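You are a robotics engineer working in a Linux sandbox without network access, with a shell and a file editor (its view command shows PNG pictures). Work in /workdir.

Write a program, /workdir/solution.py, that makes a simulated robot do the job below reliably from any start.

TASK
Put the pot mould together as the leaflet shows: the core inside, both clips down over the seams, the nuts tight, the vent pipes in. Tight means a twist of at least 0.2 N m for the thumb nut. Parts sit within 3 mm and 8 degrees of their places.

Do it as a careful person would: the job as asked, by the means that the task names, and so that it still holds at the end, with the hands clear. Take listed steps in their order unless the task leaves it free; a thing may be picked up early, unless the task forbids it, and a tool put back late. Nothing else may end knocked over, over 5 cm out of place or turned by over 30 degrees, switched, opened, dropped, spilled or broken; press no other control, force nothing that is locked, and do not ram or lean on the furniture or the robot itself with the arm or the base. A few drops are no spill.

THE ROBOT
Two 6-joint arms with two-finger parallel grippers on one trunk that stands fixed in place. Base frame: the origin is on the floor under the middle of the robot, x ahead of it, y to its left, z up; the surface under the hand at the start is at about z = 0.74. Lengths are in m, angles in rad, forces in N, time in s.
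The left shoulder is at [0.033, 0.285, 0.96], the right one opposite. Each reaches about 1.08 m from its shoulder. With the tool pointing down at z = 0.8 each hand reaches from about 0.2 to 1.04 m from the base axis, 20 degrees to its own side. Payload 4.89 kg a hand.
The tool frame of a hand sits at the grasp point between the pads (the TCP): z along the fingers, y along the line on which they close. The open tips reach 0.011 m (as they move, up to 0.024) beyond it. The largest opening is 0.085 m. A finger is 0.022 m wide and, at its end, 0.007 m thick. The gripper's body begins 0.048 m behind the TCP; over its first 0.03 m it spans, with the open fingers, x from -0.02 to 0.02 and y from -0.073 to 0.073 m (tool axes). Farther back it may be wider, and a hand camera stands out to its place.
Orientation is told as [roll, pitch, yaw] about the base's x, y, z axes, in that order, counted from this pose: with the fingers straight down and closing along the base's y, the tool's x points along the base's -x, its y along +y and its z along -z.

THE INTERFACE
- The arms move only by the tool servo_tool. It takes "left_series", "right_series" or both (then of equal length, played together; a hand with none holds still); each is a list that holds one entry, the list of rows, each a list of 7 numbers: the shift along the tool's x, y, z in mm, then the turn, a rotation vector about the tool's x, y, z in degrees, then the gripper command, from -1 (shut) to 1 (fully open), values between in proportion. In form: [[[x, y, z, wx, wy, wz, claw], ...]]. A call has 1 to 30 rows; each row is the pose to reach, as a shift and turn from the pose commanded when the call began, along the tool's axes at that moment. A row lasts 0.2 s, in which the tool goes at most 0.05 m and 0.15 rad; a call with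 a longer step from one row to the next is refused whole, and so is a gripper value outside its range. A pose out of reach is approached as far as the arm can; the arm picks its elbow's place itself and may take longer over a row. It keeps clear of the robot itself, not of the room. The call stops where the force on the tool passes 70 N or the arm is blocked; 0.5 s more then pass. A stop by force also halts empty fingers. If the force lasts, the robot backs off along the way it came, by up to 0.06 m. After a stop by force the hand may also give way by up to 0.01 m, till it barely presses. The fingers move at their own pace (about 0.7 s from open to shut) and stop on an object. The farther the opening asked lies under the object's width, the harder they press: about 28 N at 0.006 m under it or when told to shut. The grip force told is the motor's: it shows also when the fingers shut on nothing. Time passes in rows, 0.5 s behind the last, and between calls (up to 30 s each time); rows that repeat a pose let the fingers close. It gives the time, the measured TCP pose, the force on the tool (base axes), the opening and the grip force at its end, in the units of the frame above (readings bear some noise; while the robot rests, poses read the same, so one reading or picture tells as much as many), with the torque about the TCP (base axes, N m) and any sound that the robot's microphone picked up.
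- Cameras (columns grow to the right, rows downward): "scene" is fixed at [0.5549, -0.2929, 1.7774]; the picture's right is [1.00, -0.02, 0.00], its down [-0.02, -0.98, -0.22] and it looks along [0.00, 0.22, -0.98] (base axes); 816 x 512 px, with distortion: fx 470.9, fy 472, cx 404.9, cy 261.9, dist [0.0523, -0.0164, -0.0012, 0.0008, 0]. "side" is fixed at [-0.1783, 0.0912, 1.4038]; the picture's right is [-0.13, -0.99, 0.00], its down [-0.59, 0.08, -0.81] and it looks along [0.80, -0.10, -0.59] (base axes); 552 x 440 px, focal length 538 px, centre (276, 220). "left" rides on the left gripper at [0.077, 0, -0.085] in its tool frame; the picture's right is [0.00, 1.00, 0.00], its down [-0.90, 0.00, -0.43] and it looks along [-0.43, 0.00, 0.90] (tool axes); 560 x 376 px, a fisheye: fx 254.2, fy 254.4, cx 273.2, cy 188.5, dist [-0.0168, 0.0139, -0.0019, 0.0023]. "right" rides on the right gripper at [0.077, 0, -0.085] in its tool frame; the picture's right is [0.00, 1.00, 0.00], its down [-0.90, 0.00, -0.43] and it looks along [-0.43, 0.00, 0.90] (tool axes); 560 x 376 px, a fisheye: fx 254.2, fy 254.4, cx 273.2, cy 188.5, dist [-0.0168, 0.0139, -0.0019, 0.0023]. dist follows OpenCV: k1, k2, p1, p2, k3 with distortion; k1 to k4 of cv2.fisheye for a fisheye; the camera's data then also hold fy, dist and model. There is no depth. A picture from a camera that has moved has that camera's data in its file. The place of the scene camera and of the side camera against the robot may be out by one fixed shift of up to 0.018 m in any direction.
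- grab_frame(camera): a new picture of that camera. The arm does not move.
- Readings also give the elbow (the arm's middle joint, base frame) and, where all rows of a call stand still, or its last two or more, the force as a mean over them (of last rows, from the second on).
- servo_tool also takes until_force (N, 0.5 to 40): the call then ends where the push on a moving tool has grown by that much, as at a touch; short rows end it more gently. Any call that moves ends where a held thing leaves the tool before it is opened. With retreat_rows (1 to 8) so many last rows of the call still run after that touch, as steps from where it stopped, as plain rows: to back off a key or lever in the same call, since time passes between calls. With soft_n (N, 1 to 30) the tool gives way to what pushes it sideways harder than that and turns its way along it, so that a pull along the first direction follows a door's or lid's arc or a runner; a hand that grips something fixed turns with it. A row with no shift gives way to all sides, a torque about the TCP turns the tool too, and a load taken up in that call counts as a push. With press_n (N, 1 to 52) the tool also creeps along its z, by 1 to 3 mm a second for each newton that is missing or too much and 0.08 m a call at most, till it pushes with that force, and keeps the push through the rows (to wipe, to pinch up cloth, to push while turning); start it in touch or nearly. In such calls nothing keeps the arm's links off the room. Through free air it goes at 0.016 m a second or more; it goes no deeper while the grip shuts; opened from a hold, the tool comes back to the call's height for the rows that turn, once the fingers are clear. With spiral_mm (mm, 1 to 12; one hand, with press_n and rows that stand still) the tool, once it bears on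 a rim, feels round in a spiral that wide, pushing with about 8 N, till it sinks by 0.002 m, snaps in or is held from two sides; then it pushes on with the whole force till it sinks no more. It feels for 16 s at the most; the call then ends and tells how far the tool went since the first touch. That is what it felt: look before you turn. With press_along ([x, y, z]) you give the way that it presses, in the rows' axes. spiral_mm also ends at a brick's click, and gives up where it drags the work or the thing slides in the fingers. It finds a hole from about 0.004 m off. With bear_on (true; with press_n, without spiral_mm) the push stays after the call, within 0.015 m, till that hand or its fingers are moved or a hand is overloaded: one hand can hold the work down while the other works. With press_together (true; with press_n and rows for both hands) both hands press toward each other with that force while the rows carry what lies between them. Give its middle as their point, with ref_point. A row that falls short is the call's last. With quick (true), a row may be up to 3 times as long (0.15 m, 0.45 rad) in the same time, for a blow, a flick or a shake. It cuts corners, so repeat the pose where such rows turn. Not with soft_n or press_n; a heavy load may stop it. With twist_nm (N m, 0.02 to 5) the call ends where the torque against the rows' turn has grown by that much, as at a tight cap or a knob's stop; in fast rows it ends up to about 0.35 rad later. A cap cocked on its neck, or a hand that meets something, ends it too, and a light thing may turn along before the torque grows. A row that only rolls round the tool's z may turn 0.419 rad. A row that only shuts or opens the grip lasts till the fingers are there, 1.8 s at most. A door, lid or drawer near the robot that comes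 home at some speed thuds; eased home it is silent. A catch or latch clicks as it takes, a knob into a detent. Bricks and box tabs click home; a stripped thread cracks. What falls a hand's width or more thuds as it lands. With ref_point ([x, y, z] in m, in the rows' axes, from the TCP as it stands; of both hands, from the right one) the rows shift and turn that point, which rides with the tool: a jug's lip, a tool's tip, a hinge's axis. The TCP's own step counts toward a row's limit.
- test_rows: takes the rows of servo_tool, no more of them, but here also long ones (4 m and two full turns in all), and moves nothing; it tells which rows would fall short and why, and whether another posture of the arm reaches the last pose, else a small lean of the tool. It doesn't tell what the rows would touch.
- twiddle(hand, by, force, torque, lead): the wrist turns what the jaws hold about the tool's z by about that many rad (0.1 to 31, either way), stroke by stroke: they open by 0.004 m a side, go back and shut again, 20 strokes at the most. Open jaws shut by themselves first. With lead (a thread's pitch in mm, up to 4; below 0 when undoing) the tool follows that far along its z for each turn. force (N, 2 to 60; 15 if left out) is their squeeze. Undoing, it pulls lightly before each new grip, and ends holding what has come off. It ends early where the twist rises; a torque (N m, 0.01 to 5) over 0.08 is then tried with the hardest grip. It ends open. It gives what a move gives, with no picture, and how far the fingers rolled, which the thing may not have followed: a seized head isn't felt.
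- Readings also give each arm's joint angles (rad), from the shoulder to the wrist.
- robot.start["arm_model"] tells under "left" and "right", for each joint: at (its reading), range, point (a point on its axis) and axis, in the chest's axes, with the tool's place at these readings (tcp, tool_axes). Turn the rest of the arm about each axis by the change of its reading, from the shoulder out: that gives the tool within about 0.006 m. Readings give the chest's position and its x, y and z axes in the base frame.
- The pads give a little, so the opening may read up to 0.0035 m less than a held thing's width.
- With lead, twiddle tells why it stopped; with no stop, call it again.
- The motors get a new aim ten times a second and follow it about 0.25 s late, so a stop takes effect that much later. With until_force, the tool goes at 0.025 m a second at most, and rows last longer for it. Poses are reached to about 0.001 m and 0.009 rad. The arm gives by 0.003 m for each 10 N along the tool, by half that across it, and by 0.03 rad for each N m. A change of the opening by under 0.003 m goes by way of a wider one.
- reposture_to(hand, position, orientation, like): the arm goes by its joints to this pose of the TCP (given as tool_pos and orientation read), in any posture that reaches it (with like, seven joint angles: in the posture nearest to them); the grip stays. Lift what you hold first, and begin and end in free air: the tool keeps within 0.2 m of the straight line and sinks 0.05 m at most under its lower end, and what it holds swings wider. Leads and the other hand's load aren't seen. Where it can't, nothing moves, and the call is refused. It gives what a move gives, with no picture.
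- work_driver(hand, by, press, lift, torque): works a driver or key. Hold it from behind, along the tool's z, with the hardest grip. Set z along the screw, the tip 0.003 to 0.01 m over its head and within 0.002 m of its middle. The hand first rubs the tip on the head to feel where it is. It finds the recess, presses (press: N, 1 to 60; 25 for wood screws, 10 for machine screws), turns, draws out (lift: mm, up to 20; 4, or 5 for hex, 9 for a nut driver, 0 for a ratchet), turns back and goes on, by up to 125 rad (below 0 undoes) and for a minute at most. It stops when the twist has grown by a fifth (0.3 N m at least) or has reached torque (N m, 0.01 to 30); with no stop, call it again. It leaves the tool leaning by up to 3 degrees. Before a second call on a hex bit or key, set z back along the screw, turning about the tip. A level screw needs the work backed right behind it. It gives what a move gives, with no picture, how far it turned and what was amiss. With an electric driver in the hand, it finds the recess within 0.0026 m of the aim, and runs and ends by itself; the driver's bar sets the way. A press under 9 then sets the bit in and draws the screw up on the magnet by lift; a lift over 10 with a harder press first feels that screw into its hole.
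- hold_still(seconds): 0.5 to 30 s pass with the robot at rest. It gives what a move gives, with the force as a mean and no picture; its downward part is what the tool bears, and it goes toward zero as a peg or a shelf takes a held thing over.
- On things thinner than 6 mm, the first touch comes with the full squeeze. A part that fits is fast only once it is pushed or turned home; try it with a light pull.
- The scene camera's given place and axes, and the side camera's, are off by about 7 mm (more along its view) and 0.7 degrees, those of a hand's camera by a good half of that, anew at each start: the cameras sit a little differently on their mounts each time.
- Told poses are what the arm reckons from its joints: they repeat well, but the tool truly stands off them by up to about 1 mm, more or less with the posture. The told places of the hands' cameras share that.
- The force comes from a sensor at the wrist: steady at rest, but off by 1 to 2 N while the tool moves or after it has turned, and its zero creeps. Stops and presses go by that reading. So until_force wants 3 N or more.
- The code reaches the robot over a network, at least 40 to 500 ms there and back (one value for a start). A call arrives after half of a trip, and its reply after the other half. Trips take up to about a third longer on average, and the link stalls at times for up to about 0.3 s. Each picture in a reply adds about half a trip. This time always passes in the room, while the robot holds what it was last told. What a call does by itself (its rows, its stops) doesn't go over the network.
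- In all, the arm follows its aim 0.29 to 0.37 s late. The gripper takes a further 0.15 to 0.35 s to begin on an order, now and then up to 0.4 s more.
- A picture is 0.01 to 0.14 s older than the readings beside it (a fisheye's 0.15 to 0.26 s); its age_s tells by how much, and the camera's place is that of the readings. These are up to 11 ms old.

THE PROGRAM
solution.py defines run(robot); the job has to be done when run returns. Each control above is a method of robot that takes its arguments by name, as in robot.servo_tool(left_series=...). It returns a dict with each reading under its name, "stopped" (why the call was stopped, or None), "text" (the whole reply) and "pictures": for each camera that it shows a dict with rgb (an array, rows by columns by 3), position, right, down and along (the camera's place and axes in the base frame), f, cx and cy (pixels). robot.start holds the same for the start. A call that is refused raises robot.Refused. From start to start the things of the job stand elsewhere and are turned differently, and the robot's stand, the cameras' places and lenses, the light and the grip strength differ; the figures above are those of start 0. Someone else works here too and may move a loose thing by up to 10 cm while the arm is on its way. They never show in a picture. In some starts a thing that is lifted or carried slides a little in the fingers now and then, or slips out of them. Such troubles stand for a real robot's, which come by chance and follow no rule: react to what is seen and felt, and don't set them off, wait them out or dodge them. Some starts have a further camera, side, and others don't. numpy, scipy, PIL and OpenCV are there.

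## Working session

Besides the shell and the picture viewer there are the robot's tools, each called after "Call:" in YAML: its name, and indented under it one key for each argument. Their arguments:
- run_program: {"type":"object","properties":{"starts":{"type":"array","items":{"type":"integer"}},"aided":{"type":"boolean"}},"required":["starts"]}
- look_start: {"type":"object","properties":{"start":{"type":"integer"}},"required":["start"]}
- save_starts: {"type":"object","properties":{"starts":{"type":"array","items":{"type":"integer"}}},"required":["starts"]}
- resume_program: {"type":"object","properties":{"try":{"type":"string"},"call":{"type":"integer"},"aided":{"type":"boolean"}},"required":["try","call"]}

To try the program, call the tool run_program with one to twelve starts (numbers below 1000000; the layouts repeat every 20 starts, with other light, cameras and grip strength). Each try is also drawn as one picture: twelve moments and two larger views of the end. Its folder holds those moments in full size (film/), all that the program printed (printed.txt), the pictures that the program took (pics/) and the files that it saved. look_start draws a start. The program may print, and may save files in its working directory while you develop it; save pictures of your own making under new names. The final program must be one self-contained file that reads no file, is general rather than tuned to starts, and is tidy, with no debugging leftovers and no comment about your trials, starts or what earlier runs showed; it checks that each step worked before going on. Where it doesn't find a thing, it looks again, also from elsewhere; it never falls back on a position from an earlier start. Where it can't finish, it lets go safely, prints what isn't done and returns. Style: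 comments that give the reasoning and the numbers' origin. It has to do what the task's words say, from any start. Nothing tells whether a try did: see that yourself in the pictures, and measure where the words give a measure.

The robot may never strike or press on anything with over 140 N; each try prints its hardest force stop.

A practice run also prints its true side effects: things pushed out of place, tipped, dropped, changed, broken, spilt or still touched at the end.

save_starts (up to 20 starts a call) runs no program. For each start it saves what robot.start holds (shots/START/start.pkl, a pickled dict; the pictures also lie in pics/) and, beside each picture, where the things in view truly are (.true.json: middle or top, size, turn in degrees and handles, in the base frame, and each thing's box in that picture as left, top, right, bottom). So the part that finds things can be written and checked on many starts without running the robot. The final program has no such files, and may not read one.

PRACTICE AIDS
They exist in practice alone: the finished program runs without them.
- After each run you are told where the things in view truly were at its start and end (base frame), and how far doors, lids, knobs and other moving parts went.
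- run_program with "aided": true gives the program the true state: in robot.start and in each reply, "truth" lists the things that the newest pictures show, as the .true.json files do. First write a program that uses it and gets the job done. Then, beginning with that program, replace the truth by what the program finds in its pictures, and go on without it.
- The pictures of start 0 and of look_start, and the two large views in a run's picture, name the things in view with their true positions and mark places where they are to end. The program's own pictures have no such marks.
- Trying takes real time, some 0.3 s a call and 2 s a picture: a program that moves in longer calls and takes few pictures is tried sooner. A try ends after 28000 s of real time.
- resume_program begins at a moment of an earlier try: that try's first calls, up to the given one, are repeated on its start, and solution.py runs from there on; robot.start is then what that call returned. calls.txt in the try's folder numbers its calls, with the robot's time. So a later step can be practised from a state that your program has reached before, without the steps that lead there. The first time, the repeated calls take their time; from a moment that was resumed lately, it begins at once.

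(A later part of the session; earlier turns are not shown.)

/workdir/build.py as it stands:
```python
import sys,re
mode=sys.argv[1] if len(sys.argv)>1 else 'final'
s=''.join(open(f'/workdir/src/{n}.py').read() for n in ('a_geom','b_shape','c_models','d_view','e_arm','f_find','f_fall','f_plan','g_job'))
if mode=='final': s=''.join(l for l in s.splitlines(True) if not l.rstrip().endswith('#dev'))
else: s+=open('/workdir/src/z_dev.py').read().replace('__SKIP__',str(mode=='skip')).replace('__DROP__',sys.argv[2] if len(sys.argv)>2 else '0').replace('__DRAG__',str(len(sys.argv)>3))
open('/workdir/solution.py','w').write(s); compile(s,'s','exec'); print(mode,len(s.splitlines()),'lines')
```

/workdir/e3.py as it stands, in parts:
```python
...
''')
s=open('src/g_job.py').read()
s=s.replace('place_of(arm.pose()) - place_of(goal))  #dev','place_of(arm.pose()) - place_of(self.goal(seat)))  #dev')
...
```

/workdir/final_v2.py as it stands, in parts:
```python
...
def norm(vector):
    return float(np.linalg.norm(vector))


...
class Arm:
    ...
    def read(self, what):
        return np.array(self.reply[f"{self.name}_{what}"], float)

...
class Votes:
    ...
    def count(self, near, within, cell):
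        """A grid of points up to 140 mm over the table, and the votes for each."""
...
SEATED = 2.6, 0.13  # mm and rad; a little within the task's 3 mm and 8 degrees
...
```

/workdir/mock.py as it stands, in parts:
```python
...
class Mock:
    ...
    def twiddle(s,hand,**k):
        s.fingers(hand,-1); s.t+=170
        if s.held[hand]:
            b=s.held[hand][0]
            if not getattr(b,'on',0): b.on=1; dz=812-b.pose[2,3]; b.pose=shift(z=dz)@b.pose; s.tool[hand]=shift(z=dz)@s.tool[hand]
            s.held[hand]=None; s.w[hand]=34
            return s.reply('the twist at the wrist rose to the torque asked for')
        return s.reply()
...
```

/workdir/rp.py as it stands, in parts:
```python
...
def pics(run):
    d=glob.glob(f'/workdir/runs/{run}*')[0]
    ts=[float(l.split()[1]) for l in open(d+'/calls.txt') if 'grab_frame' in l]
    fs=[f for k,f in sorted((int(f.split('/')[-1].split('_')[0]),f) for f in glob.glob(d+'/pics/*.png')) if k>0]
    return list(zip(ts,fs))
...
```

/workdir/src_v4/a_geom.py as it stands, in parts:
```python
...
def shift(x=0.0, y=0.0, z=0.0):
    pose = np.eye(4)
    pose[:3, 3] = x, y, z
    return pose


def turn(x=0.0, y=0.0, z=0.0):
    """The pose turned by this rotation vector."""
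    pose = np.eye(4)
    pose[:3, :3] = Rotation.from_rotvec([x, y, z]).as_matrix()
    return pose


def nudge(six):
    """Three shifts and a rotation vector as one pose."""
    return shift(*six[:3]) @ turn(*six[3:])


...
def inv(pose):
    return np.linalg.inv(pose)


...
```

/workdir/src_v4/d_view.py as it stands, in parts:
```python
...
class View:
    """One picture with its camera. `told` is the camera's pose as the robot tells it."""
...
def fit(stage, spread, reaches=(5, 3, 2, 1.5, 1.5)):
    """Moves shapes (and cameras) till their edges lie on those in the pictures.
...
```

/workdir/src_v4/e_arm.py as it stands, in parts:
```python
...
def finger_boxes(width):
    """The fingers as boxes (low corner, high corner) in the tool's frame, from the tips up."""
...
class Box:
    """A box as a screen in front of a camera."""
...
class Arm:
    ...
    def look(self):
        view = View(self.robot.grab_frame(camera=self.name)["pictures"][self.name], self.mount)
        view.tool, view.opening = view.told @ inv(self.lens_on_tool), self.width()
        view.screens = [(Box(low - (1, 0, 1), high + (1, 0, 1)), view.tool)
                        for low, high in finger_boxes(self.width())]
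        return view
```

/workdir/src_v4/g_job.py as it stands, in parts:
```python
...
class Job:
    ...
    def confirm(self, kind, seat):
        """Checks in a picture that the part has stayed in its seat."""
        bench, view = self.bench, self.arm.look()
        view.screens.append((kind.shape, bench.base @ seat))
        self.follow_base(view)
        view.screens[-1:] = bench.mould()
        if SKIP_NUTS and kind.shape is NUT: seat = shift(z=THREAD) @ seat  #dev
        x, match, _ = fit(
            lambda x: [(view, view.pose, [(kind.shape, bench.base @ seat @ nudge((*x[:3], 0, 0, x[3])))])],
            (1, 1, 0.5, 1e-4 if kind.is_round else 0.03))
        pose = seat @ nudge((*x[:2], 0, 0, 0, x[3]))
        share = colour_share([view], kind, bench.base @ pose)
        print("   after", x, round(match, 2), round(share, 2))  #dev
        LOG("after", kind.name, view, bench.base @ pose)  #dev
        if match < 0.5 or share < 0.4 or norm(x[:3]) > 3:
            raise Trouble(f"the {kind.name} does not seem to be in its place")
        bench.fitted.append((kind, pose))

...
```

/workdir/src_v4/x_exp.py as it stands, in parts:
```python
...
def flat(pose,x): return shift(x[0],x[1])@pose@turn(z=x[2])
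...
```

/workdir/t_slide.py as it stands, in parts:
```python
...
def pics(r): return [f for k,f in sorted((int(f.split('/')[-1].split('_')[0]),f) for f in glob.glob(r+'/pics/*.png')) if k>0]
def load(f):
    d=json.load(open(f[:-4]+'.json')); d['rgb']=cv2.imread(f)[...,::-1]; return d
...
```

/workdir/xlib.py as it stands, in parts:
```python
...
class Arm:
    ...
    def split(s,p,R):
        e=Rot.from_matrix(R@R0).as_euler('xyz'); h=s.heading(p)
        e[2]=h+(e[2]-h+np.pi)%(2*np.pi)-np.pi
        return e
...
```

View /workdir/v/a117.png

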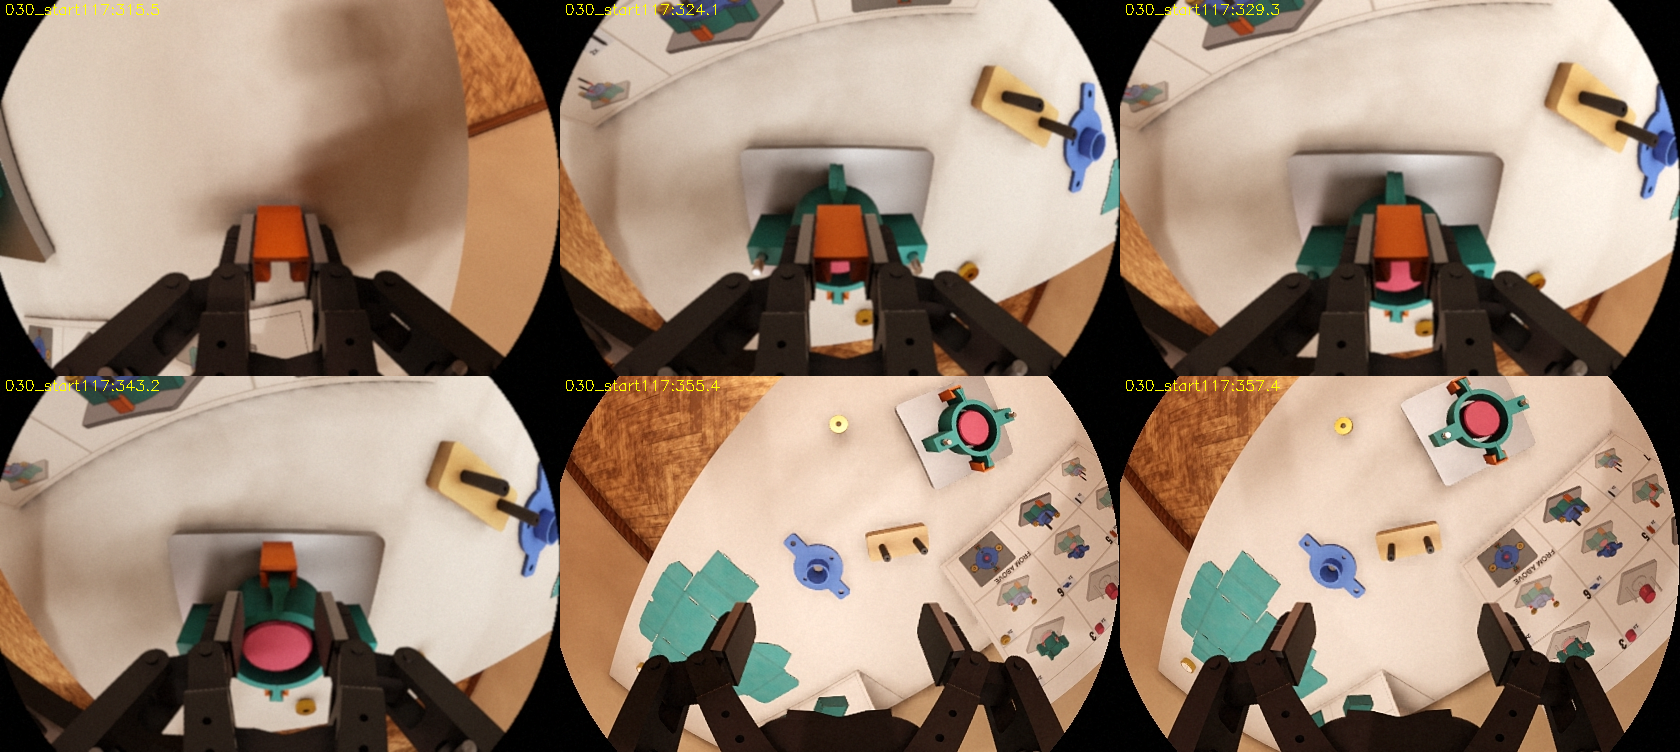

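```bash
cd /workdir && cat > t117.py <<'EOF'
from t_slide import *
r='runs/030_start117'; P=pics(r); ts=[float(l.split()[1]) for l in open(r+'/calls.txt') if 'grab_frame' in l]
core,half,clip,plate,nut,pipe=S.STEPS
base0=S.shift(622,73.5,740)@S.turn(z=math.radians(-60))
st=pickle.load(open('shots/17/start.pkl','rb'))
mounts={}
for side in ('right','left'):
    fs=[f for f in P if f.endswith(side+'.png')][1:5]; views=[S.View(load(f)) for f in fs]
    lens=S.Arm(NS(start=st),side).lens_on_tool
    for v in views: v.screens=[(S.Box(lo-(1,0,1),hi+(1,0,1)),v.told@S.inv(lens)) for lo,hi in S.finger_boxes(85)]
    x,m,_=S.fit(lambda x:[(v,v.told@S.nudge(x[:6]),[(S.BASE,S.flat(base0,x[6:]))]) for v in views],(3,3,4,.008,.008,.008,2,2,.02),(10,8,6,5,4,3,2,2,1.5,1.5))
    mounts[side]=S.nudge(x[:6]),lens; print(side,x.round(3),round(m,2))
H=S.turn(z=math.pi)
def meas(fs,things,opening):
    views=[]
    for f in fs:
        mount,lens=mounts[f.split('_')[-1][:-4]]; v=S.View(load(f),mount); views.append(v)
        v.screens=[(S.Box(lo-(1,0,1),hi+(1,0,1)),v.told@S.inv(lens)) for lo,hi in S.finger_boxes(opening)]
    cams=[v.pose for v in views]
    def stage(x):
        b=S.flat(base0,x[:3])
        return [(v,c,[(S.BASE,b),(S.CLIP,b@clip.seat@S.nudge((*x[3:5],0,0,0,x[5]))),(S.CLIP,b@H@clip.seat@S.nudge((*x[6:8],0,0,0,x[8])))]+[(s,b@p) for s,p in things]) for v,c in zip(views,cams)]
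    x,m,n=S.fit(stage,(2,2,.02,3,3,.05,3,3,.05),(6,4,3,2,1.5,1.5))
    print([ts[P.index(f)] for f in fs],'base',x[:2].round(1),'far clip',x[3:5].round(1),'near clip',x[6:8].round(1),round(m,2))
low=[(S.CORE,core.seat),(S.HALF,half.seat),(S.HALF,H@half.seat)]
meas([P[ts.index(343.2)]],low,35)
meas([P[ts.index(355.4)],P[ts.index(357.4)]],low,85)
top=low+[(S.PLATE,plate.seat),(S.NUT,nut.seat),(S.NUT,H@nut.seat),(S.PIPE,pipe.seat),(S.PIPE,H@pipe.seat)]
meas(P[-4:],top,85)
EOF
OMP_NUM_THREADS=1 python3 t117.py; grep -h -A8 "== clip" runs/029_start9*/dev.txt >/dev/null; for r in runs/0[12]*_start*; do [ -f $r/dev.txt ] && awk '/^==/{k=$2} k=="clip" && /^   (press|after)/' $r/dev.txt; done | grep after | awk '{gsub(/[\[\]]/," "); print $3}' | sort -n | uniq -c | tr '\n' ';'
```

```text
right [-2.178e+00  2.508e+00 -5.884e+00  4.000e-03  1.000e-03 -1.100e-02
  6.390e-01 -5.060e-01  5.000e-03] 0.87
left [-3.539e+00  2.521e+00  3.653e+00 -1.000e-03  5.000e-03 -2.000e-03
  1.243e+00 -3.500e-02  3.000e-03] 0.77
[343.2] base [ 0.6 -1.1] far clip [-0.1  2.3] near clip [-0.6 -0.3] 0.67
[355.4, 357.4] base [-1.1 -0.7] far clip [-0.1  1.9] near clip [-0.8  0.4] 0.83
[1390.5, 1394.4, 1398.2, 1402.1] base [1.9 0.5] far clip [0.4 1.2] near clip [-0.6  0.2] 0.68
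      1 -1.2;      1 -1.1;      1 -1.;      2 -0.9;      1 -0.8;      2 -0.7;      5 -0.6;      2 -0.5;      4 -0.4;      2 -0.3;      4 -0.2;      5 -0.1;      6 -0.;      2 0.;      3 0.1;      6 0.2;      2 0.3;      4 0.4;      1 0.5;      2 0.6;      1 0.7;      4 0.8;      3 0.9;      1 1.;      2 1.1;      1 1.3;      1 2.2;
```

```bash
cd /workdir && grep -h "twiddle" runs/0*/dev.txt | sed -E 's/\[ *[-0-9. ]+\]//' | sed -E 's/[0-9]+\.?[0-9]*/N/g' | sort | uniq -c | sort -rn | cut -c1-420 | head; grep -h "twiddle" runs/0*/dev.txt | grep -i "slip" | cut -c1-400 | head -12
```

```text
     65    twiddle  None ['fingers rolled: N', 'strokes: N']
     29    twiddle  the twist at the wrist rose to the torque asked for ['fingers rolled: N', 'strokes: N']
```

```bash
cd /workdir && cmp solution.py final_v2.py && cat > solution.py <<'EOF'
def run(robot):
    for k in range(6):
        r = robot.twiddle(hand="right", by=31, force=15, torque=0.35, lead=1.25)
        print(round(r["time"]), r["right_tool_pos"], r["right_grasp_force"], r["stopped"], [l for l in r["text"].split("\n") if "roll" in l or "strokes:" in l])
EOF
grep -l "after \[ *-\?[0-9.]* *2.2" runs/*/dev.txt
```

```text
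runs/013_start67/dev.txt
```

Call:
resume_program:
  try: "030_start117"
  call: 219

```text
start 117: the program ran to its end; ended at 1248 s after 6 calls; force stops 0; side effects: none; picture: runs/031_start117/film.png
truly, at the start (base frame, m): mould base middle [0.622, 0.073, 0.781], turned -60.0 degrees; mould core middle [0.649, -0.222, 0.759], turned -161.0 degrees; mould half middle [0.321, 0.154, 0.765], turned 130.0 degrees; seam clip middle [0.49, 0.031, 0.76], turned 162.0 degrees; mould half middle [0.453, 0.238, 0.765], turned 75.0 degrees; seam clip middle [0.529, 0.33, 0.76], turned 115.0 degrees; pouring plate middle [0.865, -0.148, 0.755], turned 41.0 degrees; vent pipe middle [0.808, 0.009, 0.778], turned 103.0 degrees; vent pipe middle [0.82, -0.046, 0.778], turned 103.0 degrees; thumb nut middle [0.634, -0.116, 0.747], turned -13.0 degrees; thumb nut middle [0.504, -0.041, 0.747], turned 127.0 degrees; leaflet middle [0.788, 0.286, 0.873], turned -47.0 degrees; pipe rack middle [0.814, -0.018, 0.75], turned -77.0 degrees
truly, at the end (base frame, m): mould base middle [0.622, 0.074, 0.781], turned -60.0 degrees; mould core middle [0.622, 0.074, 0.777], turned -160.0 degrees; mould half middle [0.641, 0.042, 0.779], turned -60.0 degrees; seam clip middle [0.573, 0.045, 0.774], turned 120.0 degrees; mould half middle [0.605, 0.105, 0.779], turned 120.0 degrees; seam clip middle [0.673, 0.102, 0.774], turned -60.0 degrees; pouring plate middle [0.623, 0.074, 0.819], turned -60.0 degrees; vent pipe middle [0.808, 0.009, 0.778], turned 103.0 degrees; vent pipe middle [0.82, -0.046, 0.778], turned 103.0 degrees; thumb nut middle [0.652, 0.021, 0.819], turned -95.0 degrees; thumb nut middle [0.592, 0.126, 0.819], turned 33.0 degrees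; leaflet middle [0.788, 0.286, 0.873], turned -47.0 degrees; pipe rack middle [0.814, -0.018, 0.75], turned -77.0 degrees
truly, parts that move: teal mailer left inner wall turns from 90 (shut) to 0 (open) degrees: 0 at the start, 0 to 0 on the way, 0 at the end; teal mailer left wall top turns from 90 (shut) to 0 (open) degrees: 0 at the start, 0 to 0 on the way, 0 at the end; teal mailer left front ear turns from 90 (shut) to 0 (open) degrees: -0 at the start, -0 to -0 on the way, -0 at the end; teal mailer left outer wall turns from 90 (shut) to 0 (open) degrees: 0 at the start, 0 to 0 on the way, 0 at the end; teal mailer left back ear turns from 90 (shut) to 0 (open) degrees: 0 at the start, 0 to 0 on the way, 0 at the end
888 [0.5923, 0.1255, 0.8354] 0.0 None ['fingers rolled: 12.584', 'strokes: 9']
973 [0.5919, 0.1259, 0.8354] 0.1 None ['fingers rolled: 11.641', 'strokes: 10']
1041 [0.5918, 0.1258, 0.8355] 0.0 the twist at the wrist rose to the torque asked for ['fingers rolled: 10.838', 'strokes: 7']
1113 [0.5917, 0.1253, 0.8356] 0.1 None ['fingers rolled: 12.217', 'strokes: 9']
1187 [0.5917, 0.1258, 0.8356] 0.1 the twist at the wrist rose to the torque asked for ['fingers rolled: 9.826', 'strokes: 8']
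1247 [0.5919, 0.1269, 0.8357] 0.1 None ['fingers rolled: 12.217', 'strokes: 8']
```

```bash
cd /workdir && cp final_v2.py solution.py && python3 - <<'EOF'
import glob,re,numpy as np
d={}
for f in glob.glob('runs/0[12]*/dev.txt'):
    k=None
    for l in open(f):
        if l.startswith('=='): k=l.split()[1]
        m=re.match(r'\s+after \[([^\]]*)\] (\S+) (\S+)',l)
        if m and float(m[2])>=.5 and float(m[3])>=.4: d.setdefault(k,[]).append(np.linalg.norm([float(v) for v in m[1].split()][:3]))
for k,v in d.items(): print(k,len(v),np.sort(v)[-4:].round(1))
s=open('solution.py').read()
print('triple blanks',[s[:m.start()].count('\n') for m in re.finditer(r'\n\n\n\n',s)])
print('headers',[s[m.start()-3:m.start()] for m in re.finditer(r'^# -----',s,re.M)])
EOF
grep -n "#" solution.py | grep -v "^.*# ------" | cut -c1-170 | sed 's/^\([0-9]*\):.*# /\1 /' | head -90
```

```text
core 37 [1.1 1.1 1.3 1.3]
half 72 [1.1 1.2 1.2 1.6]
clip 68 [1.6 1.9 2.3 2.5]
plate 34 [1.8 1.8 2.  5.5]
nut 64 [1.1 1.1 1.3 1.5]
pipe 59 [1.7 1.7 1.8 1.8]
triple blanks [243]
headers ['n\n\n', '\n\n\n', '))\n', '\n\n\n', 'w\n\n', '\n\n\n', '\n\n\n', '\n\n\n', '\n\n\n']
25 height of the table top, from the task
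153 mm, of the maps of its lower and upper surface
266 Sizes in mm, measured by fitting these shapes to close-ups. Each part's origin is on its
267 underside: the halves' on the pot's axis, the others' in their middle.
298 (shape, pose) of what is known to stand in the way
340 its round field ends about 1.08 rad from the axis
367 An edge that points at the camera has no direction in the picture.
388 Grain alone gives slopes of up to about 4 grey levels a pixel.
422 Neighbouring points share their errors, so each counts as one of 0.7 px.
433 the tool with its fingers straight down and no yaw
434 the last joint turns 3.05 rad either way; the rest is margin
435 mm from the shoulder to the wrist; the two long links measure 817, the rest is margin
465 palm
466 body
467 camera
468 plug at the back
502 the commanded pose, from which rows count
505 the camera's true pose, from its told one
506 where along the tool's y the fingers were last seen to meet
587 in mid-way the arm has not settled when a call returns
593 Joints stick by a fraction of a millimetre either way, so one reading tells only a
594 little about where the commanded pose is.
662 the other parts' shady sides are as dark, but keep their colour
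666 brass mirrors the lamp, and is then paler, greener and brighter than the table round it
682 The grips keep the finger tips off the table and off whatever stands next to the seat. A half is
683 held by its lug, right over the stud, so that pressing it down does not turn it in the fingers.
699 The plate has no side to lie on; let go while it leans on its rim, it drops onto its underside.
722 whether it was seen from all sides, so that it need not stand upright
737 How far it can slide before it leaves the pads, which are 36 mm long.
759 Edges behind the part can mimic a slide, so having stayed put counts a quarter more.
798 A loose part has bare table round it; a knot in the floor or a piece of a drawing has not.
869 Squaring the slope makes an edge count the same whichever of its sides is the darker.
871 The upper rims of the slab and of its round boss.
919 A patch too large for the part is the floor or the like, and may hide it.
978 Outlines hardly tell one end of a part from the other, so each find counts both ways round.
994 The table would hide a sunken end just as well as the part's own body hides a raised one.
999 Drawings and reflections match up to 0.4 of the edges, a real part over 0.55.
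1002 Of the poses that look alike, the most upright one; of a round part's, the one with a level y.
1015 mm by which the fingers open beyond a part's width
1016 rad; a hand that leans farther brings its wrist down to the table
1017 a strain from which on the hand would hit something
1018 mm that a nut stands over its seat when it rests on the start of the thread
1019 mm and rad; a little within the task's 3 mm and 8 degrees
1020 mm over its seat from which on a clip has hold of the seam: 50, less the lead-in
1038 (kind, pose in the base's frame)
1039 things seen lying about: leads for the search, and obstacles
1040 places where parts were laid out
1099 A shadow on the table can pass for the pale rack, but scores under 0.6.
1119 Things are taken as 20 mm wider all round.
1132 The part is to pass even if it has slid down to the finger tips.
1150 Far out the arm can only lean the hand toward itself, and close in only away from itself.
1202 Neighbours in the list differ little, so past the best few only some are worth a test.
1221 The pinch may lie nearer to the pads' edge or tip, where it holds less well.
1230 A pinch far from the part's middle lets its weight turn it.
1274 TCP height at which the hand passes over the leaflet, which is 265 mm tall
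1275 N m; the task asks for 0.2, and the wrist's reading is off by up to 0.1
1276 mm, of an M8 thread: the studs are 8 mm thick
1292 the one at work; the other is parked
1293 the part in its fingers
1294 where the part being worked on was last known, once it may lie anyhow
1295 the kind of part that last gave trouble
1296 poses of the tool from which it has been taken, or was to be
1339 A part that lies on the mould spoils the match, but by far less than a mould that has moved.
1359 Being where it was seen before speaks for a candidate.
1361 What is on the base may differ between its two ends.
1403 The four separate fits give a first guess; then all edges are fitted at once.
1450 From straight above a part that has landed upside down looks as if it stood.
1482 The leaflet's foot is 150 mm or more behind the base, and its black print can pass for a pipe.
1486 the hand goes low on a mere hint only clear of trunk and leaflet
1613 it has missed its hole in the rack
1629 A black pipe shows too little against dark things to be doubted for that.
1649 A second look from nearer halves the error.
1674 it may only have slid down in the fingers
1676 A half meets up to three things in turn: the stud's top, its shoulder, the other half.
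1681 From here on it is only pushed: it may be wedged, and a pull would lift both halves.
1690 The play on the stud is taken up: outward to leave room for the second half, which closes the seam.
1698 half a turn back frees a thread that has started askew
1704 Weaker fingers slip on the nut a little short of TIGHT. Twice over 0.2 N m, that will do.
1736 A fallen part may be caught under something; none weighs over 2 N.
```

```bash
cd /workdir && python3 - <<'EOF'
import glob,re,numpy as np
for f in sorted(glob.glob('runs/0[12]*/dev.txt')):
    k=None; buf=[]
    for l in open(f):
        if l.startswith('=='): k=l.split()[1]; buf=[]
        buf.append(re.sub(r'\s+',' ',l.strip()))
        m=re.match(r'\s+after \[([^\]]*)\] (\S+) (\S+)',l)
        if k=='clip' and m and float(m[2])>=.5 and np.linalg.norm([float(v) for v in m[1].split()][:3])>1.45: print(f,' | '.join(b for b in buf if b.split()[0] in('held','in','base','down','spiral','press','after')))
EOF
```

```text
runs/013_start63/dev.txt held [-0.8 1. 32.1] 0.81 w 21.5 | in hand [-0. -0. 0.1] -0.1 0.94 | base [0.4 0.9] 0.76 1533 | down [-0.1 -0.2 49. ] | spiral [ 2.9 -1.1 -0.3] ank and bears again, or is held from two side | press [ 2.9 -0.9 -0.4] | base [ 0.8 -0.3] 0.49 1493 | after [ 1.4 0.7 -0.4 0. ] 0.72 0.67
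runs/013_start63/dev.txt held [ 0.5 -0.5 32.5] 0.7 w 21.5 | in hand [0.1 0. 0.1] 0.2 0.93 | base [-0.5 -1. ] 0.59 902 | down [ 0. -0.5 49.5] | spiral [ 0.7 0.7 -0. ] ank and bears again, or is held from two side | press [ 0.9 0.4 -0.1] | base [0.1 0.3] 0.63 979 | after [ 1.7 -0.7 -0.3 -0. ] 0.79 0.97
runs/013_start64/dev.txt held [-0.9 -0.5 31.8] 0.9 w 21.6 | in hand [ 0.1 -0. 0.1] 0.2 0.91 | base [-1.1 0.3] 0.8 858 | down [ 0.5 -0.2 0.2] | press [ 0.6 -0.2 0.1] | base [-0.3 0.4] 0.78 896 | after [ 1. -1.1 -0.3 -0. ] 0.9 1.0
runs/013_start67/dev.txt held [-2.3 0.2 32.2] 0.69 w 21.5 | in hand [0.4 0. 0.8] 1.6 0.69 | base [ 0.6 -2. ] 0.56 717 | down [-0.2 0.1 -1.2] | press [-0.1 0.2 -1.4] | base [0.1 0. ] 0.59 818 | after [ 1. 2.2 0.5 -0. ] 0.82 1.0
runs/016_start77/dev.txt held [-1.4 0.1 32.3] 0.26 w 21.5 | in hand [-0.4 0. -0.3] -1.8 0.47 | base [ 0.3 -0.2] 0.41 1661 | down [ 0.3 -0.3 0.1] | press [ 0.5 -0.4 -0.1] | base [-0.1 0.4] 0.42 1612 | after [ 1.9 -1.2 -0.5 -0. ] 0.82 0.95
runs/022_start97/dev.txt held [-0.4 0.8 32.1] w 21.7 | in hand [-0. -0. 0.1] -0.1 0.92 | base [-0.3 -1.5] 0.8 817 | down [ 0.5 -0.1 -0.5] | press [ 0. 0.1 -0.5] | base [-0.2 0. ] 0.71 908 | after [-0.7 1.3 -0.4 0. ] 0.96 0.93
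```

```bash
cd /workdir && python3 - <<'EOF'
from ed import sub
s=open('src/g_job.py').read(); assert s.count('norm(x[:3]) > 3:')==1
open('src/g_job.py','w').write(s.replace('norm(x[:3]) > 3:','norm(x[:3]) > SEATED[0]:'))
# two blank lines between the sections
names=('a_geom','b_shape','c_models','d_view','e_arm','f_find','f_fall','f_plan','g_job')
for k,n in enumerate(names):
    t=open(f'src/{n}.py').read().strip('\n')+'\n'
    open(f'src/{n}.py','w').write(('\n\n' if k else '')+t)
EOF
python3 build.py final && python3 lint.py && diff final_v2.py solution.py; cp solution.py final_v3.py
```

```text
final 1813 lines
['print(f"Trying again: {trouble}.")', 'print(f"Trying again: {trouble}.")', 'print(f"Stopped: {trouble}. Not done: {missing or \'the last check\'}.")', 'print(f"The arm could not be parked: {trouble}.")']
247d246
< 
279a279,280
> 
> 
636a638
> 
1721c1723
<         if match < 0.5 or share < 0.4 or norm(x[:3]) > 3:
---
>         if match < 0.5 or share < 0.4 or norm(x[:3]) > SEATED[0]:
```

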